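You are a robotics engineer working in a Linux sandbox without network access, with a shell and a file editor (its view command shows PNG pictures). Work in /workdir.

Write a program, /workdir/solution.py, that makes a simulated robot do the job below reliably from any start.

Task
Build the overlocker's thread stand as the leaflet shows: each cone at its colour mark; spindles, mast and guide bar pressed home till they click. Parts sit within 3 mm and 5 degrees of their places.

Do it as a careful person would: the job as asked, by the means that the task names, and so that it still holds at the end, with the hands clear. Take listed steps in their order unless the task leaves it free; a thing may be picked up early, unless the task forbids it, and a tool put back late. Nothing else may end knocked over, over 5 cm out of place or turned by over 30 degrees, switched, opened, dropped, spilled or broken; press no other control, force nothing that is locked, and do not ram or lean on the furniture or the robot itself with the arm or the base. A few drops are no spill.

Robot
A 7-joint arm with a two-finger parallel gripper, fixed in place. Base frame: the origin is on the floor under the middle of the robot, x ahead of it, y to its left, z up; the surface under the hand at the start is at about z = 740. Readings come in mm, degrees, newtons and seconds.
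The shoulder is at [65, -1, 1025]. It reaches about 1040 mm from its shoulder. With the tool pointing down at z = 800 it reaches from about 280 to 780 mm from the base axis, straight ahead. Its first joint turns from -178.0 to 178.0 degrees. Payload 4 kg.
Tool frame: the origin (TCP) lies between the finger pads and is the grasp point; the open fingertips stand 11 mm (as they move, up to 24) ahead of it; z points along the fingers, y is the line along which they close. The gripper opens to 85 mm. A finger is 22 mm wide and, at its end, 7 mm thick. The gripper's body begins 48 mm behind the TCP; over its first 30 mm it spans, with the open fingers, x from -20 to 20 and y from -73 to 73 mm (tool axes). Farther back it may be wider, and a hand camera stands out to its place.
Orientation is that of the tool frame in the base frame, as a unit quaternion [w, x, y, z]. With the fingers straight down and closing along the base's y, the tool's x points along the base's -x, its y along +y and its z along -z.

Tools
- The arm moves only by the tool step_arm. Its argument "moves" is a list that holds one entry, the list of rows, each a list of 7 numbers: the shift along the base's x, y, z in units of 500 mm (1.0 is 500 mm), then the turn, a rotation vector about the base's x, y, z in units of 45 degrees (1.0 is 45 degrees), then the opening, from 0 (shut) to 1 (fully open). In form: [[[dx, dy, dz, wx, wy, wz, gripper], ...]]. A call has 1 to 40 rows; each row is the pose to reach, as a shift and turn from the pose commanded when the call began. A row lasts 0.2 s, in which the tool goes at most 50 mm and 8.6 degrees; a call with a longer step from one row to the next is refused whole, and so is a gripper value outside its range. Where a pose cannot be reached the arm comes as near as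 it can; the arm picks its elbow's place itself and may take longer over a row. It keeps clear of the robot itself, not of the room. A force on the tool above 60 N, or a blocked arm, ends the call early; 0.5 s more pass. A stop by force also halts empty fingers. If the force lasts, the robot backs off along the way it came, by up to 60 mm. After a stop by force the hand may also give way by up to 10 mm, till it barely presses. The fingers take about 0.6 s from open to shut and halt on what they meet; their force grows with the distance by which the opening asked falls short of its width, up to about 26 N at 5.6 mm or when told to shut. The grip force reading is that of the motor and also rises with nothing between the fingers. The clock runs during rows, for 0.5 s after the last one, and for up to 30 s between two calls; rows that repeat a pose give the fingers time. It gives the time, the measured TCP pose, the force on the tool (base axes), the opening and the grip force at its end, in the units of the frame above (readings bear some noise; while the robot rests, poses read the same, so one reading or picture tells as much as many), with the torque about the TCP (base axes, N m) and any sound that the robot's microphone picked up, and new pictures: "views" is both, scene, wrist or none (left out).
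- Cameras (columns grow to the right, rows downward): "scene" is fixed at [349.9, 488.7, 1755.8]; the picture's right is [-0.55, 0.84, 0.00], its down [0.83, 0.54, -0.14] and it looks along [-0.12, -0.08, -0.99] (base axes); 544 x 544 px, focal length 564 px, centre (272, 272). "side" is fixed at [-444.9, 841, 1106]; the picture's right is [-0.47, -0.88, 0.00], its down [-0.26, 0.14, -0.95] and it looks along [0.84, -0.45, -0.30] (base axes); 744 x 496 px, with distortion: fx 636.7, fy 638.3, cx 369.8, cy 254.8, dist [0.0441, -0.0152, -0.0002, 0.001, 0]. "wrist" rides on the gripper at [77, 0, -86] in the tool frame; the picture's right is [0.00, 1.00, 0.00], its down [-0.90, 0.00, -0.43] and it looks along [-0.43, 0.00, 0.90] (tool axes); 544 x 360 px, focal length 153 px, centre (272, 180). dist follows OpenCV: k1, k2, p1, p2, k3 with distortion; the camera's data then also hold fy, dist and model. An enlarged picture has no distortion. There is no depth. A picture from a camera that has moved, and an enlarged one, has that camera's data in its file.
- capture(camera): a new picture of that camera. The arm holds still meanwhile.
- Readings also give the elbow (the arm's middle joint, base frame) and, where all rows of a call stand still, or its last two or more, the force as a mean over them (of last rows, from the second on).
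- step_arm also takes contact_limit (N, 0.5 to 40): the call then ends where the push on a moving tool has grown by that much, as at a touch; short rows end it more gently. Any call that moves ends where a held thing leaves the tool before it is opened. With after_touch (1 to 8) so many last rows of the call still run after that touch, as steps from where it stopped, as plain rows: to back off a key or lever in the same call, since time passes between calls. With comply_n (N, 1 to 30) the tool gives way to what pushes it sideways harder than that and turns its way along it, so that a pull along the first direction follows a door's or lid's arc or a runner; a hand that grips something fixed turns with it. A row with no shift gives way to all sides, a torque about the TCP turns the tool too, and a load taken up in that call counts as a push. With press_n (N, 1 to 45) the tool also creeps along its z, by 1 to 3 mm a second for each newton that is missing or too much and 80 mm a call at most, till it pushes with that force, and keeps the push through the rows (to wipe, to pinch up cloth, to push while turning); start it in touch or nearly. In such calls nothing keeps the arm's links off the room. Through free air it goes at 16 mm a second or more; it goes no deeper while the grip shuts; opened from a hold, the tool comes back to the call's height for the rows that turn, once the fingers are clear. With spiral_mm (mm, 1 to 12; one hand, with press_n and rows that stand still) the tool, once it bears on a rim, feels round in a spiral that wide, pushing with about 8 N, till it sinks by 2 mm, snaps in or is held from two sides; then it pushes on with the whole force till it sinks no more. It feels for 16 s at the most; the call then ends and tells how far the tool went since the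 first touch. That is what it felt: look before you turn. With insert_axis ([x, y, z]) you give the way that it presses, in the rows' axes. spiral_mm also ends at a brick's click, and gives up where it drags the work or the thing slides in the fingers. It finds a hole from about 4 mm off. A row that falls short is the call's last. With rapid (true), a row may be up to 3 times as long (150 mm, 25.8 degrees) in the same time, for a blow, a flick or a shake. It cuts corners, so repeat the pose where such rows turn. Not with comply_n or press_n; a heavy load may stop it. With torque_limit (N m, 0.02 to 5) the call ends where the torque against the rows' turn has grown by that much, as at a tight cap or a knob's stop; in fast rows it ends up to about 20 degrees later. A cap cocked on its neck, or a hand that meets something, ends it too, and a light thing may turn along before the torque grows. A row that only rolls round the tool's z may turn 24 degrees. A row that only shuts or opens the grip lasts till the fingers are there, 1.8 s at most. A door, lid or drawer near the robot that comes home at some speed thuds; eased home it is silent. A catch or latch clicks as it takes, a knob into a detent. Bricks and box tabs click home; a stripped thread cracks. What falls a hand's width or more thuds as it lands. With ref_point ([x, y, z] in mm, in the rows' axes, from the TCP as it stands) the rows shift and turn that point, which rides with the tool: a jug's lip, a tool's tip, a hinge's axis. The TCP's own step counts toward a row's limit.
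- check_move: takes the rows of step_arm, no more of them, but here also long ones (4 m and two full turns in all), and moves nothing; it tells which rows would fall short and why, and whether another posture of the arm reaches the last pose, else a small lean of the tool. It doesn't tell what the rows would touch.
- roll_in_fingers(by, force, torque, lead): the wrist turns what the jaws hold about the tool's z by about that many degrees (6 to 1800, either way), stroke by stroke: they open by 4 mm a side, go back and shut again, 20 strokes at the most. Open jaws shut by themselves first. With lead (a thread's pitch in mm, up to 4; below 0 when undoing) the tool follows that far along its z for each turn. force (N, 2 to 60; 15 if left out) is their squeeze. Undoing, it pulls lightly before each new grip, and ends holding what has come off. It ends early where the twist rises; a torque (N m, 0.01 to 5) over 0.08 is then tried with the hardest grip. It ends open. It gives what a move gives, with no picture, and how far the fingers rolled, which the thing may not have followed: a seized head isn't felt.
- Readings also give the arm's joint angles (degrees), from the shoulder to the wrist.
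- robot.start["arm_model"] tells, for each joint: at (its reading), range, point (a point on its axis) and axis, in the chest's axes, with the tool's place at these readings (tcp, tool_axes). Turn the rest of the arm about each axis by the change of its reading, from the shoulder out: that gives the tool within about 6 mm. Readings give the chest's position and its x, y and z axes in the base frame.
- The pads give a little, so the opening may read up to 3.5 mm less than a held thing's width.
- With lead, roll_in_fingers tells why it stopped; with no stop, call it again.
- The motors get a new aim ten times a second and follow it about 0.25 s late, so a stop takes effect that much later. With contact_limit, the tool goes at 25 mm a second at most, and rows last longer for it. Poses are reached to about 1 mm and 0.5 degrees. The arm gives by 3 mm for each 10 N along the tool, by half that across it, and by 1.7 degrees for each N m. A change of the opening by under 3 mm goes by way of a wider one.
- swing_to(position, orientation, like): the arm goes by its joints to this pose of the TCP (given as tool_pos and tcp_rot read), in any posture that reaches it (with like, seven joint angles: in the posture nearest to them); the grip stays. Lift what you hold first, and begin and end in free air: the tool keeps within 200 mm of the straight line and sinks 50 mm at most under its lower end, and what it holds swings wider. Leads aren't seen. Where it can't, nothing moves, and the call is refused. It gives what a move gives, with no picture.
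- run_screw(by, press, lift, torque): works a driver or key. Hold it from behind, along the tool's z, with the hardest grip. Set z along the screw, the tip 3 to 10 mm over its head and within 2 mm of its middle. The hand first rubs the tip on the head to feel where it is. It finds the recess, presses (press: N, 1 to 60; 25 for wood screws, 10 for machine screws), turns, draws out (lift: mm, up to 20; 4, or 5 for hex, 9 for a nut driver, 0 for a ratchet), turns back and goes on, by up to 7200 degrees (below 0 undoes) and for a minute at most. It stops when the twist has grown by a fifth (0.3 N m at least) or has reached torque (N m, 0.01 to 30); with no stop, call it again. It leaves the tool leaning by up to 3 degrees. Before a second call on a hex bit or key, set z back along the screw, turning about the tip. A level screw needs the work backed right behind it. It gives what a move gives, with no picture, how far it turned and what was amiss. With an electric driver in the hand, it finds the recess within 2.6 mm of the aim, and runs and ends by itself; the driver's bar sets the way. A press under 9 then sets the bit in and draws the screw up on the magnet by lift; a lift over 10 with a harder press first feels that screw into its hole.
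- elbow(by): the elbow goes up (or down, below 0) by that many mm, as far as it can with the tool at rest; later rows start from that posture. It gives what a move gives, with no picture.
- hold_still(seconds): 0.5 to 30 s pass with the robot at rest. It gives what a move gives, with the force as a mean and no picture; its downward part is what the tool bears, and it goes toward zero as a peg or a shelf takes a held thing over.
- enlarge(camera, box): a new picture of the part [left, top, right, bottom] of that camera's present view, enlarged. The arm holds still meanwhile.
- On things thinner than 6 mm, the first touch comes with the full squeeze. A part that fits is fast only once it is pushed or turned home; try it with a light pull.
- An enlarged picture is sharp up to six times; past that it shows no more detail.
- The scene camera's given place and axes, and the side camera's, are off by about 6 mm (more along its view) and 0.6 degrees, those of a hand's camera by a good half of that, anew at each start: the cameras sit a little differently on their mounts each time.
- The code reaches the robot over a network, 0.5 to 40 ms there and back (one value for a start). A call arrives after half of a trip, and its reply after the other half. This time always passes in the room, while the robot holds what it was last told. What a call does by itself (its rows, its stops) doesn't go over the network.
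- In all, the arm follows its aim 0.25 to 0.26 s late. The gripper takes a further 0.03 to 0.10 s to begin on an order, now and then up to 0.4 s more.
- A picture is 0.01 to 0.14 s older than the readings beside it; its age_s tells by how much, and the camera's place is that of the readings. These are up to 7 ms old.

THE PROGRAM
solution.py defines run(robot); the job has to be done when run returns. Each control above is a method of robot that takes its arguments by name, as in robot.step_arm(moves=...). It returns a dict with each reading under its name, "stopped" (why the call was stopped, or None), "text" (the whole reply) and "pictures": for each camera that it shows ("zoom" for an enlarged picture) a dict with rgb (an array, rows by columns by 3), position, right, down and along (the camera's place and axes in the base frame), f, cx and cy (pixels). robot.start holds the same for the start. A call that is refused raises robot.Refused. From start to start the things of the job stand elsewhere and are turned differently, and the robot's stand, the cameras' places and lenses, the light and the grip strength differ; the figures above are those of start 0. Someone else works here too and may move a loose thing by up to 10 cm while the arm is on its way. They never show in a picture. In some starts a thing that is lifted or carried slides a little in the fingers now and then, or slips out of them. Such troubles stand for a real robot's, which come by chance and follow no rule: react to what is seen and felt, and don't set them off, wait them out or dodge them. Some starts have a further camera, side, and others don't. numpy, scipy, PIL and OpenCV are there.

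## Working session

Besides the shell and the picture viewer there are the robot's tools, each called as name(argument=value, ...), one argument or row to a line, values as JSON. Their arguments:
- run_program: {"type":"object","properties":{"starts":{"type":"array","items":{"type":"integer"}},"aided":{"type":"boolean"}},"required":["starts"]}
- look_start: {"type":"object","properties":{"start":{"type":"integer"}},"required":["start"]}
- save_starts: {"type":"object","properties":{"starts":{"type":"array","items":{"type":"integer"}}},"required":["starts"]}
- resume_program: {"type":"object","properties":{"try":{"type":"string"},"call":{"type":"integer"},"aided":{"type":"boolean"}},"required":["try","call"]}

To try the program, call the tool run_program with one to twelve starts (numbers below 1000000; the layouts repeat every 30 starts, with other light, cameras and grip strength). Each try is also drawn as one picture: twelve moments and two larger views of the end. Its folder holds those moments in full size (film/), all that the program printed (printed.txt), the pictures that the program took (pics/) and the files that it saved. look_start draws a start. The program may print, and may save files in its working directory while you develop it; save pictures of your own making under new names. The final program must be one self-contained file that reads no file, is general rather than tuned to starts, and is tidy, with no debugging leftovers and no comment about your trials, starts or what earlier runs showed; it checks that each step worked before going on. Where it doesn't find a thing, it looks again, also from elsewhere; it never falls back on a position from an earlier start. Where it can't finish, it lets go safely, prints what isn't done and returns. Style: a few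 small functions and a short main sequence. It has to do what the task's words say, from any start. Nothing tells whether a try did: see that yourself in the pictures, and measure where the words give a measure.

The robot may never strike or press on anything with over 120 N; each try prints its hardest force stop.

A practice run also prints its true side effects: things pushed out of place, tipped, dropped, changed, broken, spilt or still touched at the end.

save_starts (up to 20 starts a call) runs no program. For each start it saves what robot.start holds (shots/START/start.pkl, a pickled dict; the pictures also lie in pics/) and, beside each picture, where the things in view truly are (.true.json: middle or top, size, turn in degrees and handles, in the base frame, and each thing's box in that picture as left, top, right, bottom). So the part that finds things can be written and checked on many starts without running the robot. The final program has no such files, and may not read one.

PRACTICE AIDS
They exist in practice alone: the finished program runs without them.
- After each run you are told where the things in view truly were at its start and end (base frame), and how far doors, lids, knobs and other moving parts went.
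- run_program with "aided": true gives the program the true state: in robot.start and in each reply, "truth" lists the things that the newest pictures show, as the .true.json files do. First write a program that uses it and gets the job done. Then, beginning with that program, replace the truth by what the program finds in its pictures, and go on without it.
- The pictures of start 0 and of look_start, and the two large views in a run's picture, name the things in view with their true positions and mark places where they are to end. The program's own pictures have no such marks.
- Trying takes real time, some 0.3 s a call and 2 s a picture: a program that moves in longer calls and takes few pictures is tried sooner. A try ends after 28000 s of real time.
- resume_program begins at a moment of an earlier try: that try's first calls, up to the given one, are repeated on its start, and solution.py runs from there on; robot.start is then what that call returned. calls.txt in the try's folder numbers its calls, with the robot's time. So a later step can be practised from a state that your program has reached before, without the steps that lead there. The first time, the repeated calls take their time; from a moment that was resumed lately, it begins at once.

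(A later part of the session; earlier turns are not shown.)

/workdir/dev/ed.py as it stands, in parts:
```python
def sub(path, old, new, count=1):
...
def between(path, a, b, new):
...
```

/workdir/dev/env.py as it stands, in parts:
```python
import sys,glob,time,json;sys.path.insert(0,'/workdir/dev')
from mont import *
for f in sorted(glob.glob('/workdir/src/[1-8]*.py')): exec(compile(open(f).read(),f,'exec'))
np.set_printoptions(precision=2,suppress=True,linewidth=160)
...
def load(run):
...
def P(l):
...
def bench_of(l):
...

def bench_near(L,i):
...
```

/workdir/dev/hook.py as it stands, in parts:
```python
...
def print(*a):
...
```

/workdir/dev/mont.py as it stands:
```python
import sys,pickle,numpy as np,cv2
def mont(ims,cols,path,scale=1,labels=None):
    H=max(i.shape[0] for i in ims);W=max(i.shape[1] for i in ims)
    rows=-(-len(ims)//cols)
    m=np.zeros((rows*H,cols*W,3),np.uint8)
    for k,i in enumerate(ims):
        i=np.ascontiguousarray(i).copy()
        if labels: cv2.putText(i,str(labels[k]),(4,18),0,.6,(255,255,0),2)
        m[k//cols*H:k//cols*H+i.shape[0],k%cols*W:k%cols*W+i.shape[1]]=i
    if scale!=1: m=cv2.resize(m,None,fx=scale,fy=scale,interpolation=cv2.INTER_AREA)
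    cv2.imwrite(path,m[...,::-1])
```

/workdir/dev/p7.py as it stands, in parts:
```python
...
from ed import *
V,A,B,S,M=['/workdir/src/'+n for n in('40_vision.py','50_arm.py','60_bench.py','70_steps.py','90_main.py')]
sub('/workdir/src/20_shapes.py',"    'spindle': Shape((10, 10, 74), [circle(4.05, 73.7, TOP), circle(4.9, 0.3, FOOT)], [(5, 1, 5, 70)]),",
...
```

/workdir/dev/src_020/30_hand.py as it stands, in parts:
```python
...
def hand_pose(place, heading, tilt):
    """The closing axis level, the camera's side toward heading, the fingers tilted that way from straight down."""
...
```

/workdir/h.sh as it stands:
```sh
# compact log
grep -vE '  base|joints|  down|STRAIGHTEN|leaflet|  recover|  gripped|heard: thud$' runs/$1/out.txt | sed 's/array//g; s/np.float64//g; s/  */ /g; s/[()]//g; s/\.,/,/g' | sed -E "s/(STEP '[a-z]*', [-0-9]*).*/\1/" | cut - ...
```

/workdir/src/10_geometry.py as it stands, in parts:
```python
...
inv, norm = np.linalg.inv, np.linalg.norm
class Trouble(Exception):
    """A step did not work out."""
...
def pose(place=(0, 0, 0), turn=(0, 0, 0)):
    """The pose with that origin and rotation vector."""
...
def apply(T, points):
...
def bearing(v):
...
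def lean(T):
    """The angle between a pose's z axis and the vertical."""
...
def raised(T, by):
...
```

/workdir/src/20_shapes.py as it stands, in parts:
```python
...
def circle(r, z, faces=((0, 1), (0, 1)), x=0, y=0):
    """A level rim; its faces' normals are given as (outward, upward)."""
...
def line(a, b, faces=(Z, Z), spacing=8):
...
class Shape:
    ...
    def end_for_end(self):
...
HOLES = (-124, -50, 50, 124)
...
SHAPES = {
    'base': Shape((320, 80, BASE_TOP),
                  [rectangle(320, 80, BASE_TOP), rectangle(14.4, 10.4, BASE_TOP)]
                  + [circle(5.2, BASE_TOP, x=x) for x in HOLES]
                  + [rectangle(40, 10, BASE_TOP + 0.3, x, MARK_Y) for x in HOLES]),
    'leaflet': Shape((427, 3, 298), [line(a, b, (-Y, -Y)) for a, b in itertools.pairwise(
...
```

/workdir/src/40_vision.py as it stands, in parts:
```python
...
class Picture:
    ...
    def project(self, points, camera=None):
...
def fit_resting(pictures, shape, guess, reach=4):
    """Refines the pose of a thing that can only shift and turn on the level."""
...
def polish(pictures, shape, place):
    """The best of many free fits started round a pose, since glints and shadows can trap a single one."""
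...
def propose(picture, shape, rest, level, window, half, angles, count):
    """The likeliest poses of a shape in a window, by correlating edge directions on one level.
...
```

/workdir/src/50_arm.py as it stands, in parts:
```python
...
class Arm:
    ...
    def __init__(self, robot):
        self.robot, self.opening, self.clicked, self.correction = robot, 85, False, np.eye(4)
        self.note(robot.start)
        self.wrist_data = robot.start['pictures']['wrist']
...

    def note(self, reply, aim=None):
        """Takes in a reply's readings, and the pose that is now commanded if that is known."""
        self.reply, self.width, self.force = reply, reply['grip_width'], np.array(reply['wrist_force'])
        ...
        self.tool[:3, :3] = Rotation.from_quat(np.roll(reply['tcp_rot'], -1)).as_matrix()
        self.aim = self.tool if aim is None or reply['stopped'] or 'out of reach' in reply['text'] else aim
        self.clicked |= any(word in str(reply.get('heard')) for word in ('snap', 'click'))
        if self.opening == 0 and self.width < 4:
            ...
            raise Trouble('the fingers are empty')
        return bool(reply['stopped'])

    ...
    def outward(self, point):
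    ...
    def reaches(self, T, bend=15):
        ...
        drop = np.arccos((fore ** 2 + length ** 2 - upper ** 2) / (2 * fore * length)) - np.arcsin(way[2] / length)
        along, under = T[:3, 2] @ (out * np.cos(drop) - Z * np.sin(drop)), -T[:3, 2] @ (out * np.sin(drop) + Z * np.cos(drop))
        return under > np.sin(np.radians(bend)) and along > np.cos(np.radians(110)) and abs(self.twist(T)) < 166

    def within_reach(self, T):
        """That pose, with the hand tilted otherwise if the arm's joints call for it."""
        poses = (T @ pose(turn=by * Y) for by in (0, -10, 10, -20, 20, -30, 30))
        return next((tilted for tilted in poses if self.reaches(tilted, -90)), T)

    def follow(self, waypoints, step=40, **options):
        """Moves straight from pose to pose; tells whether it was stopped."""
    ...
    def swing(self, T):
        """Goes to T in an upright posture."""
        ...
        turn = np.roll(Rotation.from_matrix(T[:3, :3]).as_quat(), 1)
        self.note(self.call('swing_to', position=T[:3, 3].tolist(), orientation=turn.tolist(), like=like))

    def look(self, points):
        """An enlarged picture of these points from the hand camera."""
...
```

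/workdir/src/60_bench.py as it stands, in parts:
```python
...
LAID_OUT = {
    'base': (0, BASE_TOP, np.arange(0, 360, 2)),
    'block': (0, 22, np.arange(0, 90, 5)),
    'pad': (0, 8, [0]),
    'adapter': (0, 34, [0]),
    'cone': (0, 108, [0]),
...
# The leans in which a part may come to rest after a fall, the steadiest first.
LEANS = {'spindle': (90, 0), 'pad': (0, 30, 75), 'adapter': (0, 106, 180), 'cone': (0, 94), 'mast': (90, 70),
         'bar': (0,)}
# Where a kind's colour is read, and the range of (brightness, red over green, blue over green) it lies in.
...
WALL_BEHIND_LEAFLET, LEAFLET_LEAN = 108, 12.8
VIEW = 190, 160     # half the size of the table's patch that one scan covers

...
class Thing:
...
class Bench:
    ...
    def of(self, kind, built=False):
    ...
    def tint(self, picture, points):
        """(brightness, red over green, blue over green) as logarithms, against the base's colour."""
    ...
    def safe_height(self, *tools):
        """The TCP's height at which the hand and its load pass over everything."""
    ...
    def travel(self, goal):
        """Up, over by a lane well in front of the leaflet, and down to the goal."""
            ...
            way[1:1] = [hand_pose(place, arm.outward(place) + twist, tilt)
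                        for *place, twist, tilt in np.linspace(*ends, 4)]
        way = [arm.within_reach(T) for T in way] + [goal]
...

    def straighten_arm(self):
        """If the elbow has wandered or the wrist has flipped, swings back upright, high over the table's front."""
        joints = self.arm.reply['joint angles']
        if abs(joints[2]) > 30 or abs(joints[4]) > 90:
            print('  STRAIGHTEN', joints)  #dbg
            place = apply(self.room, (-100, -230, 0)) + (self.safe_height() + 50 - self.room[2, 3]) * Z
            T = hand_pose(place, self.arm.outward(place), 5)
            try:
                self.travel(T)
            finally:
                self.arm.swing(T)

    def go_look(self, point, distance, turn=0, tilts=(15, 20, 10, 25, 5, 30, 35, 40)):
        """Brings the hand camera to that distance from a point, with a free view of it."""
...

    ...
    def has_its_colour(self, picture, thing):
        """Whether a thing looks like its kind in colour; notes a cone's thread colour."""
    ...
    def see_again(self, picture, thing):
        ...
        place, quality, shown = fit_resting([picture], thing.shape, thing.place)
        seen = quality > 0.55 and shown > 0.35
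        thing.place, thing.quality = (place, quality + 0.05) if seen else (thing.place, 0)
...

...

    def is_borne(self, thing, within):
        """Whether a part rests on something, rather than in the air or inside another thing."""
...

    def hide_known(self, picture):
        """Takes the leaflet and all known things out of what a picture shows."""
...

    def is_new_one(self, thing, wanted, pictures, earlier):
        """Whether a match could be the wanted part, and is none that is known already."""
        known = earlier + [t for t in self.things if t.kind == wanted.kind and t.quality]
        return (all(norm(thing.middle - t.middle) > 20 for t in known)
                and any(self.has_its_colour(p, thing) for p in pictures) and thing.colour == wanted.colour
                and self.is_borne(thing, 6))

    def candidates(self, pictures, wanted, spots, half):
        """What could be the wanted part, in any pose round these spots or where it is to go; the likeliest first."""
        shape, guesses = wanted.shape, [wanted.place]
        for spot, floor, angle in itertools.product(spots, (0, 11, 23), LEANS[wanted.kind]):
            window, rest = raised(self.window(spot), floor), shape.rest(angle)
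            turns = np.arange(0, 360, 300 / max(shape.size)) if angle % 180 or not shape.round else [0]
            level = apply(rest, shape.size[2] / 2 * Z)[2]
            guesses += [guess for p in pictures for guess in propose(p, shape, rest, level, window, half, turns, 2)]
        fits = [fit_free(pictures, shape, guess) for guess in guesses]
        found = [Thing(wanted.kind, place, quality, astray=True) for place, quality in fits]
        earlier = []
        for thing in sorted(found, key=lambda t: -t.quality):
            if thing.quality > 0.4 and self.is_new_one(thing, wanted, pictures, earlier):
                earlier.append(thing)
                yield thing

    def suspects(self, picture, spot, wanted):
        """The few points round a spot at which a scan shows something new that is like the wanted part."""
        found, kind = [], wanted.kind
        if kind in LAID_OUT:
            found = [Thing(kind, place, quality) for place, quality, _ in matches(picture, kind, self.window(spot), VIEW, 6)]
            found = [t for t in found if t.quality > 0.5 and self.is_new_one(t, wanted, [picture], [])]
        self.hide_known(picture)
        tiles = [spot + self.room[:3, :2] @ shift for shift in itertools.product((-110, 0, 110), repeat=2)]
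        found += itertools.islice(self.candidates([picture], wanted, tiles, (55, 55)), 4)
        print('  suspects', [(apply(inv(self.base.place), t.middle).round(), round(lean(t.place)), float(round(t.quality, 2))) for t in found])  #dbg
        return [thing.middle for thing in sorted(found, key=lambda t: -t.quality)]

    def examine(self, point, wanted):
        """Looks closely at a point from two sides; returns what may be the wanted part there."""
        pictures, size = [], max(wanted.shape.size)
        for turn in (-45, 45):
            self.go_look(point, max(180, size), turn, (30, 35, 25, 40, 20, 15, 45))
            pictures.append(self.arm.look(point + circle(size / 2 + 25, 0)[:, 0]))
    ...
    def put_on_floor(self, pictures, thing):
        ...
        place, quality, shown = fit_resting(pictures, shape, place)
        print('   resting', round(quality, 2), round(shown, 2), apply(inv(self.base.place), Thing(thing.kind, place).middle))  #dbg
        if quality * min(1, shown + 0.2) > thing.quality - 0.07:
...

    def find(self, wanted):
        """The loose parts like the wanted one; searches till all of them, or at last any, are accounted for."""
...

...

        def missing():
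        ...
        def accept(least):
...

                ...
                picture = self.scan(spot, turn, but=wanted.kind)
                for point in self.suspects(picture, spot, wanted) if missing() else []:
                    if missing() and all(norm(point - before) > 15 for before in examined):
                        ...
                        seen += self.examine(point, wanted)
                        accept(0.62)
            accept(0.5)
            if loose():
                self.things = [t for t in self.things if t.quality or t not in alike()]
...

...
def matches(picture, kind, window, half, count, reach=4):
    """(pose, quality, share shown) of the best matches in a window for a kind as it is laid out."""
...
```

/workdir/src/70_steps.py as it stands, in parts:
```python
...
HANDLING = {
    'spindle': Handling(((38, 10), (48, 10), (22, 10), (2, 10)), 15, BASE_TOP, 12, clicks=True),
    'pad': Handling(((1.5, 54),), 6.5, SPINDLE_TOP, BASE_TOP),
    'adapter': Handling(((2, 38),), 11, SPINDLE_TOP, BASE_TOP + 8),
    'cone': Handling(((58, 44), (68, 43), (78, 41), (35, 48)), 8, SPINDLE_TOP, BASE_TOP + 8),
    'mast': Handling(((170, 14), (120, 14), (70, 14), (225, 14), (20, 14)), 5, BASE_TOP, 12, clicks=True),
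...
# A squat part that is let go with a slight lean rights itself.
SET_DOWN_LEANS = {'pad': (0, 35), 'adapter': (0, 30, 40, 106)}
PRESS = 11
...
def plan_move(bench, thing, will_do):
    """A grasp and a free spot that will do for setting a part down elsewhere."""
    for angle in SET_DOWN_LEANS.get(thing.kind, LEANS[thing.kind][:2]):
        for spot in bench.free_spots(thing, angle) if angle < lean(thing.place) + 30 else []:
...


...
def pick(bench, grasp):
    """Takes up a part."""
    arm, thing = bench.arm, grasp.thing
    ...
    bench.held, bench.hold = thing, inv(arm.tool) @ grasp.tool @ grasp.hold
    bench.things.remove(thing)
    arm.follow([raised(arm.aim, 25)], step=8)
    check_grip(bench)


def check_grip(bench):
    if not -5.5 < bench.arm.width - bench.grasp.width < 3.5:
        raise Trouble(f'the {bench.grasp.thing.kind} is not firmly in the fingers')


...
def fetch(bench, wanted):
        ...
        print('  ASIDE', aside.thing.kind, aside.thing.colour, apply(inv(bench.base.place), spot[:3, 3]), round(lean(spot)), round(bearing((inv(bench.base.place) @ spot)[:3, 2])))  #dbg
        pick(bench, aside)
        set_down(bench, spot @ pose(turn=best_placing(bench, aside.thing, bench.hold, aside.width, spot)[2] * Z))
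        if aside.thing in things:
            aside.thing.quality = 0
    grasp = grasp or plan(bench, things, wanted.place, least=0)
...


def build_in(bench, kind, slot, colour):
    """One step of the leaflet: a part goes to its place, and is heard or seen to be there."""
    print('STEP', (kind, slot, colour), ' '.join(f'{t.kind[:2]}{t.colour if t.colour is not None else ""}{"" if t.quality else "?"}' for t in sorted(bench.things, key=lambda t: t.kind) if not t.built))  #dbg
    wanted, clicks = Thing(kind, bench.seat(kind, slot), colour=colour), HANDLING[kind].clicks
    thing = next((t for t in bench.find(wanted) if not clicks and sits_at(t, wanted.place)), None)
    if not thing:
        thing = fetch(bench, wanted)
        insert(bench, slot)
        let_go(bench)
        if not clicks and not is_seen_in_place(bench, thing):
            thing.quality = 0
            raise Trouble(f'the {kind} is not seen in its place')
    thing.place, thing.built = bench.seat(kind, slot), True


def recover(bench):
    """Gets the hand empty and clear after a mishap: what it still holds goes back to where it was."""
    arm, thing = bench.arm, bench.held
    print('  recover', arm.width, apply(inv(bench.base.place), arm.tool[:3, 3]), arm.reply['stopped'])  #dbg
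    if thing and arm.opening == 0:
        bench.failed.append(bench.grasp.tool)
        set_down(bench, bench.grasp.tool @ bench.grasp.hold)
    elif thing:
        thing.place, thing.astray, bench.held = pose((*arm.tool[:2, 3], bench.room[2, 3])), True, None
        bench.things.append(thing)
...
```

View /workdir/pics/show.png

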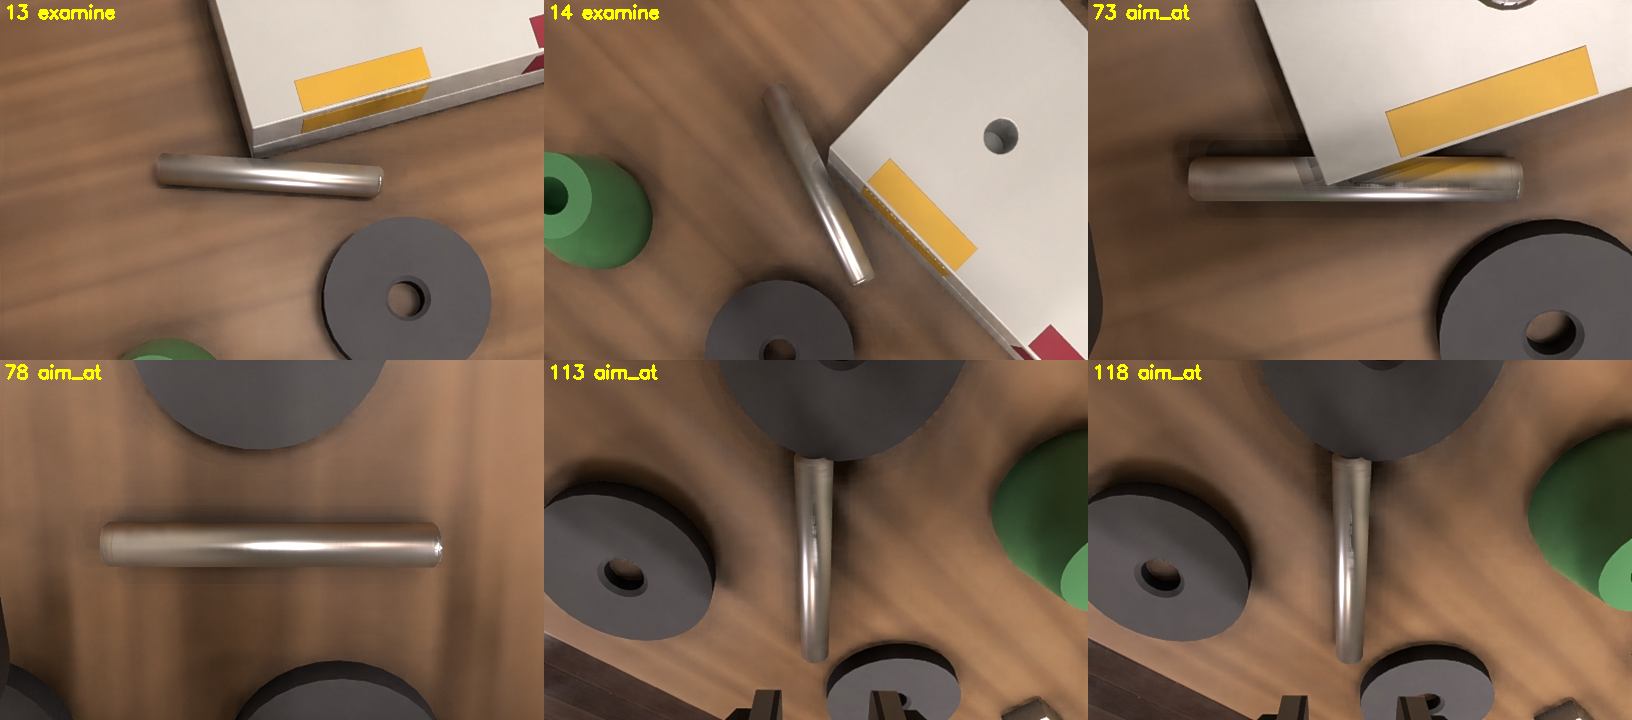

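```bash
cd /workdir; cat > dev/z7.py <<'E'
from env import *
sh=SHAPES['spindle']
for run in ('022_start15','022_start14','020_start11','021_start12','020_start10'):
    L=load(run)['log']
    for i,l in enumerate(L):
        if l['tag'] not in('examine','aim_at'): continue
        p=P(l);b=bench_near(L,i)
        for t in [t for t in l['truth'] if t['name']=='spindle' and t['tilt']>45]:
            c=np.array(t['centre'],float)
            if norm(p.project(c)-(272,180))>110: continue
            rest=sh.rest(90);mid=pose(-apply(rest,37*Z)*(1,1,0))@rest
            g=pose((*c[:2],b.room[2,3]),t['yaw']*Z)@mid
            r=[max((fit_resting([p],sh,h@pose((dx,0,0)),3) for dx in(-1,0,1)),key=lambda r:r[1]) for h in (g,g@sh.end_for_end())]
            T=r[0][0];spot=np.vstack([line((x,0,15),(x,0,60)) for x in(-2,2)])
            print(run[-2:],i,l['tag'][:3],[float(round(x[1],2)) for x in r],b.tint(p,apply(T,spot[:,0])),b.tint(p,apply(T,spot[:,0]*(6,1,1))),[float(round(fit_resting([p],sh,T@pose(d*Z),1)[1],2)) for d in(-60,60)])
E
python3 dev/z7.py
```

```text
15 13 exa [0.8, 0.74] [-0.3   0.01  0.01] [-0.81  0.17 -0.17] [0.0, 0.0]
15 14 exa [0.74, 0.58] [-0.77  0.05 -0.07] [-1.    0.19 -0.18] [0.0, 0.0]
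15 28 exa [0.58, 0.62] [-0.24  0.    0.03] [-0.78  0.09 -0.15] [0.0, 0.0]
15 29 exa [0.71, 0.66] [-0.83  0.05 -0.04] [-1.05  0.2  -0.19] [0.0, 0.0]
15 45 exa [0.82, 0.83] [-0.26  0.   -0.01] [-0.75  0.13 -0.18] [0.0, 0.0]
15 46 exa [0.68, 0.64] [-0.74  0.05 -0.08] [-1.01  0.2  -0.18] [0.0, 0.0]
15 55 exa [0.77, 0.86] [-0.39  0.02  0.02] [-0.78  0.21 -0.22] [0.0, 0.17]
15 56 exa [0.91, 0.74] [-0.52  0.05 -0.06] [-0.86  0.19 -0.19] [0.0, 0.0]
15 63 aim [0.67, 0.78] [-0.8   0.09 -0.04] [-1.03  0.22 -0.24] [0.0, 0.16]
15 65 exa [0.65, 0.81] [-0.8   0.06 -0.1 ] [-0.85  0.22 -0.22] [0.0, 0.25]
15 66 exa [0.62, 0.74] [-0.74  0.06 -0.07] [-0.87  0.21 -0.19] [0.0, 0.18]
15 68 aim [0.74, 0.92] [-0.74  0.1  -0.09] [-0.92  0.26 -0.25] [0.0, 0.23]
15 73 aim [0.61, 0.64] [-0.83  0.1  -0.12] [-1.11  0.2  -0.17] [0.0, 0.0]
15 75 exa [0.64, 0.75] [-0.67  0.08 -0.08] [-0.83  0.21 -0.19] [0.0, 0.15]
15 76 exa [0.62, 0.86] [-0.7   0.09 -0.1 ] [-0.87  0.2  -0.14] [0.0, 0.0]
15 78 aim [0.88, 0.82] [-0.8   0.05 -0.08] [-1.07  0.24 -0.23] [0.0, 0.0]
15 80 exa [0.74, 0.86] [-0.58  0.07 -0.08] [-0.72  0.2  -0.19] [0.0, 0.12]
15 81 exa [0.71, 0.79] [-0.86  0.07 -0.07] [-0.93  0.21 -0.16] [0.0, 0.11]
15 83 aim [0.76, 0.71] [-0.79  0.06 -0.07] [-1.26  0.29 -0.32] [0.0, 0.0]
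15 92 exa [0.92, 0.89] [-0.4   0.03 -0.03] [-0.76  0.2  -0.19] [0.0, 0.0]
15 93 exa [0.69, 0.65] [-0.93  0.08 -0.06] [-1.02  0.2  -0.18] [0.0, 0.13]
15 110 exa [0.89, 0.86] [-0.38  0.03 -0.04] [-0.73  0.2  -0.19] [0.0, 0.0]
15 111 exa [0.6, 0.58] [-0.62  0.06 -0.06] [-0.9   0.2  -0.17] [0.0, 0.0]
15 113 aim [0.63, 0.47] [-0.71  0.05 -0.09] [-0.94  0.23 -0.23] [0.34, 0.0]
15 115 exa [0.89, 0.85] [-0.46  0.03 -0.04] [-0.79  0.21 -0.19] [0.09, 0.0]
15 116 exa [0.58, 0.58] [-0.69  0.06 -0.07] [-0.92  0.19 -0.16] [0.0, 0.08]
15 118 aim [0.61, 0.48] [-0.65  0.05 -0.11] [-0.9   0.24 -0.24] [0.29, 0.0]
14 13 exa [0.73, 0.64] [-0.48  0.05 -0.05] [-0.77  0.22 -0.19] [0.0, 0.0]
14 14 exa [0.79, 0.71] [-0.6   0.05 -0.04] [-0.89  0.21 -0.17] [0.0, 0.0]
14 16 aim [0.81, 0.68] [-0.57  0.05 -0.06] [-0.97  0.26 -0.27] [0.0, 0.33]
11 13 exa [0.77, 0.71] [-0.22  0.03 -0.02] [-0.81  0.2  -0.23] [0.0, 0.0]
11 14 exa [0.65, 0.71] [-0.3   0.04 -0.04] [-0.81  0.2  -0.2 ] [0.0, 0.0]
11 16 aim [0.53, 0.68] [-0.43  0.05 -0.04] [-1.13  0.23 -0.26] [0.43, 0.12]
11 22 exa [0.67, 0.59] [-0.52  0.05  0.01] [-0.97  0.23 -0.18] [0.0, 0.18]
11 23 exa [0.53, 0.61] [-0.42  0.05 -0.04] [-0.98  0.24 -0.21] [0.13, 0.0]
11 29 aim [0.57, 0.65] [-0.4   0.05 -0.04] [-1.02  0.19 -0.17] [0.0, 0.19]
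11 31 aim [0.76, 0.82] [-0.52  0.08 -0.08] [-0.89  0.29 -0.32] [0.0, 0.0]
11 112 exa [0.73, 0.68] [-0.53  0.06 -0.06] [-0.59  0.21 -0.2 ] [0.24, 0.0]
11 113 exa [0.65, 0.62] [-0.62  0.05 -0.06] [-0.77  0.22 -0.19] [0.09, 0.0]
11 115 aim [0.63, 0.86] [-0.44  0.05 -0.03] [-0.5   0.15 -0.11] [0.33, 0.0]
11 117 exa [0.67, 0.61] [-0.34  0.08 -0.09] [-0.59  0.24 -0.23] [0.18, 0.0]
11 119 exa [0.8, 0.64] [-0.44  0.09 -0.1 ] [-0.66  0.24 -0.23] [0.24, 0.0]
11 121 exa [0.79, 0.73] [-0.4   0.1  -0.07] [-0.63  0.24 -0.23] [0.21, 0.0]
12 14 aim [0.79, 0.77] [-0.4   0.05 -0.01] [-1.33  0.25 -0.29] [0.0, 0.0]
12 16 exa [0.67, 0.57] [-0.07  0.03 -0.  ] [-0.69  0.23 -0.21] [0.0, 0.0]
12 17 exa [0.65, 0.64] [-0.39  0.05 -0.03] [-1.05  0.23 -0.22] [0.0, 0.0]
12 19 aim [0.78, 0.69] [-0.57  0.07 -0.1 ] [-0.98  0.26 -0.28] [0.12, 0.23]
10 13 exa [0.76, 0.7] [-0.22  0.03 -0.02] [-0.63  0.22 -0.23] [0.0, 0.0]
10 14 exa [0.7, 0.79] [-0.49  0.05 -0.08] [-0.84  0.21 -0.21] [0.0, 0.0]
10 54 exa [0.44, 0.4] [-0.23  0.02 -0.02] [-0.75  0.25 -0.29] [0.23, 0.23]
10 55 exa [0.32, 0.37] [-0.11  0.02  0.01] [-0.76  0.24 -0.23] [0.13, 0.31]
```

```bash
cd /workdir; cat > dev/p8.py <<'E'
import sys;sys.path.insert(0,'/workdir/dev')
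from ed import *
V,A,B,S,M=['/workdir/src/'+n for n in('40_vision.py','50_arm.py','60_bench.py','70_steps.py','90_main.py')]
# arm
sub(A,"""        self.robot, self.opening, self.clicked, self.correction = robot, 85, False, np.eye(4)
""","""        self.robot, self.opening, self.correction = robot, 85, np.eye(4)
        self.clicked = self.cramped = False
""")
sub(A,"""        self.aim = self.tool if aim is None or reply['stopped'] or 'out of reach' in reply['text'] else aim
""","""        fell_short = 'out of reach' in reply['text']
        self.aim = self.tool if aim is None or reply['stopped'] or fell_short else aim
        self.cramped |= fell_short
""")
sub(A,"        return bool(reply['stopped'])","        return bool(reply['stopped']) or fell_short")
sub(A,'''"""Takes in a reply's readings, and the pose that is now commanded if that is known."""''','''"""Takes in a reply's readings and the pose now commanded, if known; tells whether the move ended early."""''')
sub(A,"(0, -10, 10, -20, 20, -30, 30))","sorted(range(-60, 61, 10), key=abs))")
sub(A,"orientation=turn.tolist(), like=like))\n","orientation=turn.tolist(), like=like))\n        self.cramped = False\n")
sub(A,"""        along, under = T[:3, 2] @ (out * np.cos(drop) - Z * np.sin(drop)), -T[:3, 2] @ (out * np.sin(drop) + Z * np.cos(drop))
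""","""        along = T[:3, 2] @ (out * np.cos(drop) - Z * np.sin(drop))
        under = T[:3, 2] @ (-out * np.sin(drop) - Z * np.cos(drop))
""")
# bench
sub(B,"np.linspace(*ends, 4)]","np.linspace(*ends, 7)]")
between(B,"    def straighten_arm","    def go_look",'''    def straighten_arm(self):
        """If the arm is cramped, its elbow has wandered or its wrist flipped, swings it upright, high in front."""
        joints = self.arm.reply['joint angles']
        if self.arm.cramped or abs(joints[2]) > 30 or abs(joints[4]) > 90:
            print('  STRAIGHTEN', joints)  #dbg
            place = apply(self.room, (-100, -230, 0))
            T = hand_pose(place, self.arm.outward(place), 5)
            T = raised(T, self.safe_height(T, self.arm.aim) + 50 - place[2])
            with contextlib.suppress(Trouble):
                self.travel(T)
            self.arm.swing(T)

''')
sub(B,"LEANS = {'spindle': (90, 0), 'pad': (0, 30, 75), 'adapter': (0, 106, 180), 'cone': (0, 94), 'mast': (90, 70),\n         'bar': (0,)}","LEANS = {'spindle': (90,), 'pad': (0, 30, 75), 'adapter': (0, 106, 180), 'cone': (0, 94), 'mast': (90, 70), 'bar': (0,)}")
sub(B,"        seen = quality > 0.55 and shown > 0.35","        seen = quality > (0.42 if thing.astray else 0.55) and shown > 0.35")
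between(B,"    def is_borne","    def hide_known",'''    def seats(self, kind):
        return [self.seat(kind, slot) for slot in ((0,) if kind in ('mast', 'bar') else HOLES)]

    def socket(self, thing):
        """The seat that a part is in or on its way down to, if any."""
        how = HANDLING[thing.kind]
        for seat in self.seats(thing.kind):
            off = inv(seat) @ thing.place
            if norm(off[:2, 3]) < 4 and -5 < off[2, 3] < how.entry - how.seat and lean(off) < 12:
                return seat
        return None

    def is_borne(self, thing, within):
        """Whether a part rests on something, rather than in the air or inside another thing."""
        others = [t for t in self.things if t.quality and not (t.kind == 'spindle' and t.built)]
        lowered, lifted = (min(gap(apply(raised(thing.place, by), thing.shape.skin())).min()
                               for gap in [self.room_gap] + [t.gap for t in others]) for by in (-within, within))
        return lowered < 0 and lifted > -within or self.socket(thing) is not None

''')
between(B,"    def is_new_one","    def find(",'''    def is_new_one(self, thing, wanted, pictures, earlier):
        """Whether a match could be the wanted part, and is neither a known one nor a stretch of some long edge."""
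        known = earlier + [t for t in self.things if t.kind == wanted.kind and t.quality]
        onward = (thing.place @ pose(side * 0.8 * thing.shape.size[2] * Z) for side in (-1, 1))
        return (all(norm(thing.middle - t.middle) > 20 for t in known)
                and any(self.has_its_colour(p, thing) for p in pictures) and thing.colour == wanted.colour
                and self.is_borne(thing, 6)
                and all(fit_free(pictures, thing.shape, place, 1, 1)[1] < 0.7 * thing.quality for place in onward))

    def candidates(self, pictures, wanted, guesses, spots, half):
        """What could be the wanted part, near the guessed poses or in any pose round the spots; the likeliest first."""
        shape, guesses, earlier = wanted.shape, list(guesses), []
        for picture in pictures:
            self.hide_known(picture)
        for spot, floor, angle in itertools.product(spots, (0, 11, 23), LEANS[wanted.kind]):
            window, rest = raised(self.window(spot), floor), shape.rest(angle)
            turns = np.arange(0, 360, 300 / max(shape.size)) if angle % 180 or not shape.round else [0]
            level = apply(rest, shape.size[2] / 2 * Z)[2]
            guesses += [guess for p in pictures for guess in propose(p, shape, rest, level, window, half, turns, 2)]
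        for place, quality in sorted((fit_free(pictures, shape, guess) for guess in guesses), key=lambda f: -f[1]):
            thing = Thing(wanted.kind, place, quality, astray=True)
            if quality > 0.4 and self.is_new_one(thing, wanted, pictures, earlier):
                earlier.append(thing)
                yield thing

    def suspects(self, picture, spot, wanted):
        """The few things round a spot that are new in a scan and are like the wanted part."""
        kind = wanted.kind
        laid_out = matches(picture, kind, self.window(spot), VIEW, 6) if kind in LAID_OUT else []
        guesses = self.seats(kind) + [place for place, *_ in laid_out]
        tiles = [spot + self.room[:3, :2] @ shift for shift in itertools.product((-110, 0, 110), repeat=2)]
        found = list(itertools.islice(self.candidates([picture], wanted, guesses, tiles, (55, 55)), 3))
        print('  suspects', [(apply(inv(self.base.place), t.middle).round(), round(lean(t.place)), float(round(t.quality, 2))) for t in found])  #dbg
        return found

    def examine(self, suspect):
        """Looks closely at a suspect from three sides; returns what may be the wanted part there."""
        pictures, point, size = [], suspect.middle, max(suspect.shape.size)
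        for turn, tilts in ((-45, STEEP), (0, (-5, 0, 5, 10, 20, 45)), (45, STEEP)):
            with contextlib.suppress(Trouble):
                self.go_look(point, max(180, size), turn, tilts)
                pictures.append(self.arm.look(point + circle(size / 2 + 25, 0)[:, 0]))
        return self.measure(pictures, suspect) if len(pictures) > 1 else []

    def measure(self, pictures, suspect):
        found = self.candidates(pictures, suspect, [suspect.place], [suspect.middle], (35, 35))
        found = list(itertools.islice(found, 2))
        for thing in found:
            thing.place, thing.quality = polish(pictures, thing.shape, thing.place)
            print('  examine', apply(inv(self.base.place), thing.middle), round(lean(thing.place), 1), round(bearing((inv(self.base.place) @ thing.place)[:3, 2])), round(thing.quality, 2), self.is_borne(thing, 3))  #dbg
            if self.socket(thing) is None:
                self.put_on_floor(pictures, thing)
        return [thing for thing in found if self.is_borne(thing, 3)]

    def put_on_floor(self, pictures, thing):
        """Prefers a plain rest on the table or on a level top to a freely measured pose that is much the same."""
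        shape, skin = thing.shape, apply(thing.place, thing.shape.skin())
        angle = min(LEANS[thing.kind], key=lambda angle: abs(angle - lean(thing.place)))
        turn = bearing(thing.place[:3, 2]) - 90 if angle % 180 else bearing(thing.place[:3, 0])
        place = pose(turn=turn * Z) @ shape.rest(angle)
        floors = [self.room[2, 3]] + [t.top for t in self.things if t.quality and t.gap(skin).min() < 9]
        place[:2, 3] += (thing.middle - apply(place, shape.size[2] / 2 * Z))[:2]
        place[2, 3] += min(floors, key=lambda floor: abs(floor - skin[:, 2].min()))
        place, quality, shown = max((fit_resting(pictures, shape, place @ pose(side * X), 3) for side in (-1, 0, 1)),
                                    key=lambda f: f[1])
        quality *= min(1, shown + 0.2)
        misfit = np.ptp(abs(skin[:, 2] - apply(place @ pose(turn=bearing((inv(place) @ thing.place)[:3, 0]) * Z),
                                               shape.skin())[:, 2]).tolist() + [0])
        print('   resting', round(quality, 2), round(shown, 2), apply(inv(self.base.place), Thing(thing.kind, place).middle), round(misfit, 1))  #dbg
        if misfit < 6.5 or quality > thing.quality - 0.05:
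            thing.place, thing.quality = place, (quality + thing.quality) / 2

''')
between(B,"        misfit = np.ptp","        print('   resting'",'''        spun = place @ pose(turn=bearing((inv(place) @ thing.place)[:3, 0]) * Z)
        misfit = abs(skin - apply(spun, shape.skin()))[:, 2].max()
''')
between(B,"                for point in self.suspects(","                        accept(0.62)",'''                for suspect in self.suspects(picture, spot, wanted) if missing() else []:
                    if missing() and all(norm(suspect.middle - point) > 15 for point in examined):
                        examined.append(suspect.middle)
                        seen += self.examine(suspect)
''')
sub(B,"            accept(0.5)\n","            accept(0.52)\n            examined.clear()\n")
sub(B,"VIEW = 190","STEEP = 30, 35, 25, 40, 20, 15, 45\nVIEW = 190")
# steps
sub(S,"    for angle in SET_DOWN_LEANS.get(thing.kind, LEANS[thing.kind][:2]):","    for angle in SET_DOWN_LEANS[thing.kind]:")
sub(S,"SET_DOWN_LEANS = {'pad': (0, 35), 'adapter': (0, 30, 40, 106)}","SET_DOWN_LEANS = {**LEANS, 'pad': (0, 35), 'adapter': (0, 30, 40, 106), 'mast': (90,)}")
sub(S,'''    bench.things.remove(thing)
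    arm.follow([raised(arm.aim, 25)], step=8)
    check_grip(bench)
''','''    bench.things.remove(thing)
    socket = bench.socket(thing) if HANDLING[thing.kind].clicks else None
    if socket is not None and seat(bench, arm.tool) == 'home':
        thing.place, thing.built = socket, True
        let_go(bench)
    else:
        arm.follow([raised(arm.aim, 25)], step=8)
        check_grip(bench)
''')
sub(S,'''    """Takes up a part."""''','''    """Takes up a part; one that has fallen into its hole is pressed home there instead."""''')
between(S,"def build_in","def recover",'''def build_in(bench, kind, slot, colour):
    """One step of the leaflet: a part goes to its place, and is heard or seen to be there."""
    print('STEP', (kind, slot, colour), ' '.join(f'{t.kind[:2]}{t.colour if t.colour is not None else ""}{"" if t.quality else "?"}' for t in sorted(bench.things, key=lambda t: t.kind) if not t.built))  #dbg
    wanted, clicks = Thing(kind, bench.seat(kind, slot), colour=colour), HANDLING[kind].clicks
    while not any(sits_at(t, bench.seat(kind, slot)) for t in bench.of(kind, built=True)):
        thing = next((t for t in bench.find(wanted) if not clicks and sits_at(t, wanted.place)), None)
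        if not thing:
            thing = fetch(bench, wanted)
            if thing.built:
                continue
            insert(bench, slot)
            let_go(bench)
            if not clicks and not is_seen_in_place(bench, thing):
                thing.quality = 0
                raise Trouble(f'the {kind} is not seen in its place')
        thing.place, thing.built = bench.seat(kind, slot), True


''')
sub(S,'''        bench.failed.append(bench.grasp.tool)
''','''        bench.failed.append(bench.grasp.tool)
        if arm.cramped:
            bench.straighten_arm()
''')
sub(S,"        pick(bench, aside)\n        set_down","        pick(bench, aside)\n        if aside.thing.built:\n            return aside.thing\n        set_down")
E
python3 dev/p8.py; cat > dev/t13.py <<'E'
from env import *
# re-run suspects on logged scans, and measure on logged examine pictures
import re
run=sys.argv[1];L=load(run)['log'];kind=sys.argv[2];col=int(sys.argv[3]) if kind=='cone' else None
for i in map(int,sys.argv[4:]):
    l=L[i];b=bench_of(l);B=b.base.place;p=P(l);t0=time.time()
    w=Thing(kind,b.seat(kind,124),colour=col)
    print(i,l['tag'],[(apply(inv(B),t['centre']).round(),t['tilt']) for t in l['truth'] if kind in t['name'].split()[-1]])
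    c=p.camera;spot=c[:3,3]+c[:3,2]*(b.room[2,3]-c[2,3])/c[2,2]
    if l['tag']=='scan': b.suspects(p,spot,w)
    else:
        ps=[P(L[j]) for j in range(i,i+int(l.get('n',2)))];w.place=pose(spot+5*Z)@pose(-w.shape.size[2]/2*Z)
        print([round(t.quality,2) for t in b.measure(ps,w)])
    print('   t',round(time.time()-t0))
E
cd dev; (python3 t13.py 022_start15 spindle 0 12 13 24 28 30 39 42 45 64 84 91 92 96 99 110 > /tmp/a0 2>&1 & (python3 t13.py 022_start14 spindle 0 19 20 25 34 39 40 42 43; python3 t13.py 020_start11 cone 0 56 59 64; python3 t13.py 022_start15 cone 0 138 139; python3 t13.py 022_start15 adapter 0 161 162;python3 t13.py 020_start11 mast 0 124 125) > /tmp/a1 2>&1; wait); cat /tmp/a0 /tmp/a1 | sed 's/np.float64//g; s/array//g; s/  */ /g; s/[()]//g;s/\.,/,/g' | cut -c1-170
```

```text
12 scan [[-156, -48, 5.], 90, [ 231, -137, 41.], 0, [ 280, -185, 41.], 0]
 suspects [[-156, -50, 5.], 89, 0.54, [ -82, -211, 16.], 90, 0.45, [ 29, -161, 28.], 87, 0.41]
 t 7
13 examine [[-156, -48, 5.], 90, [ 231, -137, 41.], 0, [ 280, -185, 41.], 0]
[]
 t 3
24 scan [[-156, -48, 5.], 90, [ 231, -137, 41.], 0, [ 280, -185, 41.], 0]
 suspects []
 t 9
28 examine [[-156, -48, 5.], 90, [ 231, -137, 41.], 0, [ 280, -185, 41.], 0]
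 examine [-155.78 -48.13 4.33] 87.5 161 0.66 True
 resting 0.54 1.0 [-155.94 -48.17 4.92] 2.2
[0.6]
 t 16
30 scan [[-156, -48, 5.], 90, [ 231, -137, 41.], 0, [ 280, -185, 41.], 0]
 suspects [[-150, -92, 6.], 91, 0.63, [-354, 89, 5.], 88, 0.57]
 t 7
39 scan [[-156, -48, 5.], 90, [ 231, -137, 41.], 0, [ 280, -185, 41.], 0]
 suspects [[ 404, -175, 4.], 88, 0.43, [ 98, -196, 17.], 91, 0.42]
 t 9
42 scan [[-156, -48, 5.], 90, [ 231, -137, 41.], 0, [ 280, -185, 41.], 0]
 suspects [[-354, 92, 6.], 84, 0.65, [-151, -93, 5.], 90, 0.62, [-159, -47, 5.], 89, 0.43]
 t 6
45 examine [[-156, -48, 5.], 90, [ 231, -137, 41.], 0, [ 280, -185, 41.], 0]
[]
 t 2
64 scan [[-156, -48, 5.], 90, [-124, -0, 49.], 0, [-225, -160, 5.], 90]
 suspects [[-227, -164, 4.], 90, 0.55]
 t 5
84 scan [[-241, -173, 5.], 90, [-124, -2, 49.], 0, [50, -0, 49.], 0]
 suspects []
 t 4
91 scan [[-241, -173, 5.], 90, [-124, -2, 49.], 0, [50, -0, 49.], 0]
 suspects [[-241, -174, 5.], 90, 0.59]
 t 6
92 examine [[-241, -173, 5.], 90, [-124, -2, 49.], 0, [50, -0, 49.], 0]
[]
 t 3
96 scan [[-241, -173, 5.], 90, [-124, -2, 49.], 0, [50, -0, 49.], 0]
 suspects [[ 67, -304, 5.], 89, 0.43]
 t 6
99 examine [[-241, -173, 5.], 90, [-124, -2, 49.], 0, [50, -0, 49.], 0]
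[]
 t 2
110 examine [[-241, -173, 5.], 90, [-124, -2, 49.], 0, [50, -0, 49.], 0]
[]
 t 1
19 scan [[ 219, -198, 41.], 0, [-124, 1, 50.], 0, [ 267, -200, 41.], 0]
 suspects [[-123, -0, 48.], 2, 0.58, [ -85, -157, 28.], 90, 0.45]
 t 6
20 examine [[ 219, -198, 41.], 0, [-124, 1, 50.], 0, [ 267, -200, 41.], 0]
[]
 t 2
25 scan [[ 219, -198, 41.], 0, [-124, 1, 50.], 0, [ 267, -200, 41.], 0]
 suspects [[-123, -1, 47.], 1, 0.75, [-388, 82, 5.], 87, 0.46]
 t 10
34 scan [[ 219, -198, 41.], 0, [-124, 1, 50.], 0, [ 267, -200, 41.], 0]
 suspects []
 t 8
39 scan [[ 219, -198, 41.], 0, [-124, 1, 50.], 0, [ 267, -200, 41.], 0]
 suspects [[-182, -164, 15.], 87, 0.47]
 t 11
40 examine [[ 219, -198, 41.], 0, [-124, 1, 50.], 0, [ 267, -200, 41.], 0]
[]
 t 3
42 scan [[ 219, -198, 41.], 0, [-124, 1, 50.], 0, [ 267, -200, 41.], 0]
 suspects [[ 417, -147, 5.], 92, 0.47]
 t 7
43 examine [[ 219, -198, 41.], 0, [-124, 1, 50.], 0, [ 267, -200, 41.], 0]
[]
 t 1
56 scan [[191, -71, 54.], 0, [ 61, -91, 54.], 0, [-264, 84, 54.], 0, [ 144, -102, 54.], 0]
 suspects [[191, -71, 54.], 1, 0.88, [ 268, -145, 46.], 96, 0.41]
 t 14
59 scan [[191, -71, 54.], 0, [ 61, -91, 54.], 0, [-264, 84, 54.], 0, [ 144, -102, 54.], 0]
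 suspects []
 t 8
64 scan [[191, -71, 54.], 0, [ 61, -91, 54.], 0, [-264, 84, 54.], 0, [ 144, -102, 54.], 0]
 suspects [[193, -70, 59.], 0, 0.79]
 t 11
138 scan [[-177, -109, 23.], 94, [-283, -25, 54.], 0, [-251, 99, 54.], 0, [312, 75, 54.], 0]
 suspects [[-178, -109, 20.], 98, 0.9]
 t 8
139 examine [[-177, -109, 23.], 94, [-283, -25, 54.], 0, [-251, 99, 54.], 0, [312, 75, 54.], 0]
 examine [-177.14 -109.57 24.87] 98.1 -176 0.78 True
 resting 0.64 1.0 [-178.07 -109.29 22.79] 6.2
[0.71]
 t 11
161 scan [[-125, -1, 49.], 0, [ 40, -119, 16.], 106, [ 170, -110, 17.], 0, [ 191, -230, 17.], 0]
 suspects [[ 46, -119, 18.], 103, 0.56]
 t 8
162 examine [[-125, -1, 49.], 0, [ 40, -119, 16.], 106, [ 170, -110, 17.], 0, [ 191, -230, 17.], 0]
 examine [ 40.84 -118.51 14.84] 105.6 151 0.84 True
 resting 0.63 1.0 [ 41. -119.33 17.11] 2.5
[0.73]
 t 12
124 scan []
 suspects [[ -9, -220, 4.], 90, 0.97, [ -35, -218, 4.], 89, 0.72, [ 0, -224, 46.], 68, 0.67]
 t 92
125 examine []
 examine [ -9.38 -219.99 4.56] 89.9 174 0.93 True
 resting 0.93 0.94 [ -9.27 -220.33 5. ] 0.6
 examine [ 14.15 -275.74 2.93] 90.1 -179 0.5 False
 resting 0.39 0.9 [ 13.21 -273.87 5. ] 2.4
[0.93, 0.44]
 t 25
```

```bash
cd /workdir; cat > dev/z8.py <<'E'
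from env import *
run='022_start15';L=load(run)['log'];sh=SHAPES['spindle'];ims=[]
for i in (13,45,92,110):
    l=L[i];b=bench_of(l);B=b.base.place;ps=[P(L[j]) for j in(i,i+1)];p=ps[0]
    c=p.camera;spot=c[:3,3]+c[:3,2]*(b.room[2,3]-c[2,3])/c[2,2]
    t=min([t for t in l['truth'] if t['name']=='spindle'],key=lambda t:norm(t['centre']-spot));print(i,apply(inv(B),t['centre']),apply(inv(B),spot))
    for p in ps: b.hide_known(p)
    for p in ps:
        for g in propose(p,sh,sh.rest(90),5,b.window(spot),(35,35),np.arange(0,360,4),2):
            T,q=fit_free(ps,sh,g);th=Thing('spindle',T,q)
            print('  ',apply(inv(B),Thing('spindle',g).middle),round(bearing((inv(B)@g)[:3,2])),apply(inv(B),th.middle),round(lean(T)),round(q,2),b.is_borne(th,6),[b.has_its_colour(p,th) for p in ps],round(fit_resting(ps,sh,g)[1],2))
    for p,j in zip(ps,(i,i+1)):
        g=np.log(p.rgb+10);ch=np.clip((g[...,0]-g[...,2]+.1)*350,0,255).astype(np.uint8);ims.append(np.dstack([ch]*3)*p.heeded[...,None].astype(np.uint8))
mont(ims,4,'/workdir/pics/show.png',.75)
E
python3 dev/z8.py | sed 's/np.True_/T/g;s/np.False_/F/g'
```

```text
13 [-155.89  -48.43    4.85] [-174.82  -99.09    0.  ]
   [-147.98  -96.01    4.92] -107 [-147.42  -94.31    5.82] 94 0.32 True [T, F] 0.24
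   [-158.38  -95.88    4.92] 73 [-156.86  -90.79    3.26] 90 0.27 True [F, F] 0.23
   [-188.14  -83.83    4.92] 173 [-187.82  -83.71    1.62] 85 0.3 True [F, F] 0.15
   [-154.14  -67.33    4.92] -167 [-158.47  -69.68    5.18] 90 0.13 True [F, F] 0.13
45 [-155.89  -48.43    4.85] [-178.84  -96.85    0.  ]
   [-153.36  -98.95    4.92] -103 [-154.11  -93.18    0.7 ] 89 0.19 True [F, F] 0.26
   [-159.83  -96.27    4.92] -111 [-154.81  -91.73    3.44] 88 0.23 True [F, F] 0.21
   [-190.96  -90.71    4.92] 177 [-187.43  -93.29    3.91] 88 0.37 True [F, F] 0.21
   [-155.53  -62.52    4.92] -175 [-159.54  -59.48    8.28] 89 0.27 True [F, F] 0.22
92 [-240.61 -172.87    4.85] [-285.9  -208.89    0.  ]
   [-250.95 -177.28    4.92] -59 [-247.74 -178.56    8.33] 90 0.17 True [F, F] 0.13
   [-292.56 -178.12    4.92] -151 [-292.99 -178.47    2.75] 88 0.18 True [F, F] 0.18
   [-252.67 -214.96    4.92] -139 [-253.48 -215.21   -0.48] 90 0.27 False [F, F] 0.23
110 [-240.61 -172.87    4.85] [-283.51 -208.62    0.  ]
   [-248.53 -174.4     4.92] 129 [-244.37 -176.15    4.68] 91 0.43 True [F, F] 0.41
   [-248.73 -192.6     4.92] -31 [-246.82 -189.36   14.02] 90 0.08 False [F, F] 0.1
   [-249.06 -222.5     4.92] -139 [-246.76 -222.73    1.21] 89 0.23 True [F, F] 0.2
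   [-291.42 -173.93    4.92] -143 [-288.1  -176.32    4.63] 87 0.18 True [F, F] 0.14
```

View /workdir/pics/show.png

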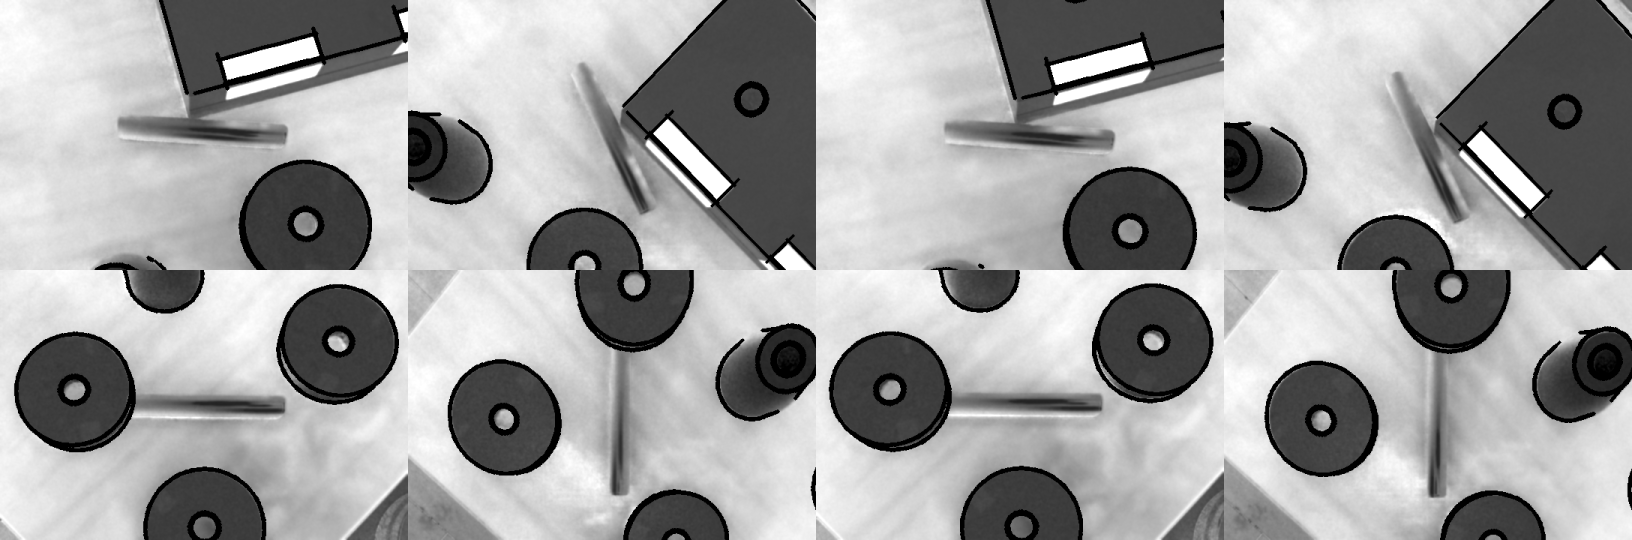

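```bash
cd /workdir; for f in dev/z8.py dev/t13.py; do sed -i 's|spot=c\[:3,3\]+c\[:3,2\]\*(b.room\[2,3\]-c\[2,3\])/c\[2,2\]|ray=c[:3,:3]@np.r_[((272,180)-p.centre)/p.f,1];spot=c[:3,3]+ray*(b.room[2,3]+5-c[2,3])/ray[2]-5*Z|' $f; done; python3 dev/z8.py | sed 's/np.True_/T/g;s/np.False_/F/g'
```

```text
13 [-155.89  -48.43    4.85] [-155.59  -50.05    0.  ]
   [-158.68  -49.21    4.92] 161 [-155.96  -48.16    3.08] 85 0.58 True [T, T] 0.69
   [-166.1   -16.62    4.92] -91 [-163.04  -13.88    8.5 ] 96 0.4 True [F, F] 0.44
   [-156.11  -51.84    4.92] 165 [-155.73  -49.71    4.38] 88 0.45 True [T, T] 0.41
   [-166.53  -53.02    4.92] 157 [-166.85  -53.16    7.86] 86 0.21 True [F, F] 0.22
45 [-155.89  -48.43    4.85] [-159.6   -46.73    0.  ]
   [-156.23  -49.87    4.92] 161 [-156.23  -48.5     5.43] 91 0.75 True [T, T] 0.74
   [-164.95  -17.26    4.92] -91 [-162.94  -13.55    6.47] 95 0.43 True [F, F] 0.46
   [-154.92  -48.58    4.92] -19 [-155.63  -47.99    5.58] 90 0.46 True [T, F] 0.73
   [-164.08  -53.67    4.92] -27 [-160.25  -54.44    5.17] 90 0.28 True [F, F] 0.29
92 [-240.61 -172.87    4.85] [-240.68 -171.41    0.  ]
   [-241.22 -174.5     4.92] -47 [-242.2  -172.16    1.03] 89 0.58 True [F, T] 0.51
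   [-212.27 -143.62    4.92] 41 [-213.88 -146.6     7.35] 88 0.25 True [F, F] 0.17
   [-239.9  -173.22    4.92] -43 [-240.   -172.93    5.48] 93 0.68 True [T, T] 0.57
   [-236.18 -188.86    4.92] -47 [-233.2  -188.6     4.44] 93 0.25 True [F, F] 0.27
110 [-240.61 -172.87    4.85] [-241.63 -171.75    0.  ]
   [-240.87 -174.86    4.92] 133 [-240.7  -174.09    1.97] 88 0.53 True [F, T] 0.35
   [-215.85 -146.54    4.92] 33 [-214.43 -146.45    7.78] 88 0.21 True [F, F] 0.15
   [-239.55 -173.58    4.92] -43 [-238.71 -172.84    0.35] 90 0.43 True [T, T] 0.34
   [-248.82 -189.07    4.92] 161 [-252.86 -186.59    5.42] 89 0.11 True [F, F] 0.15
```

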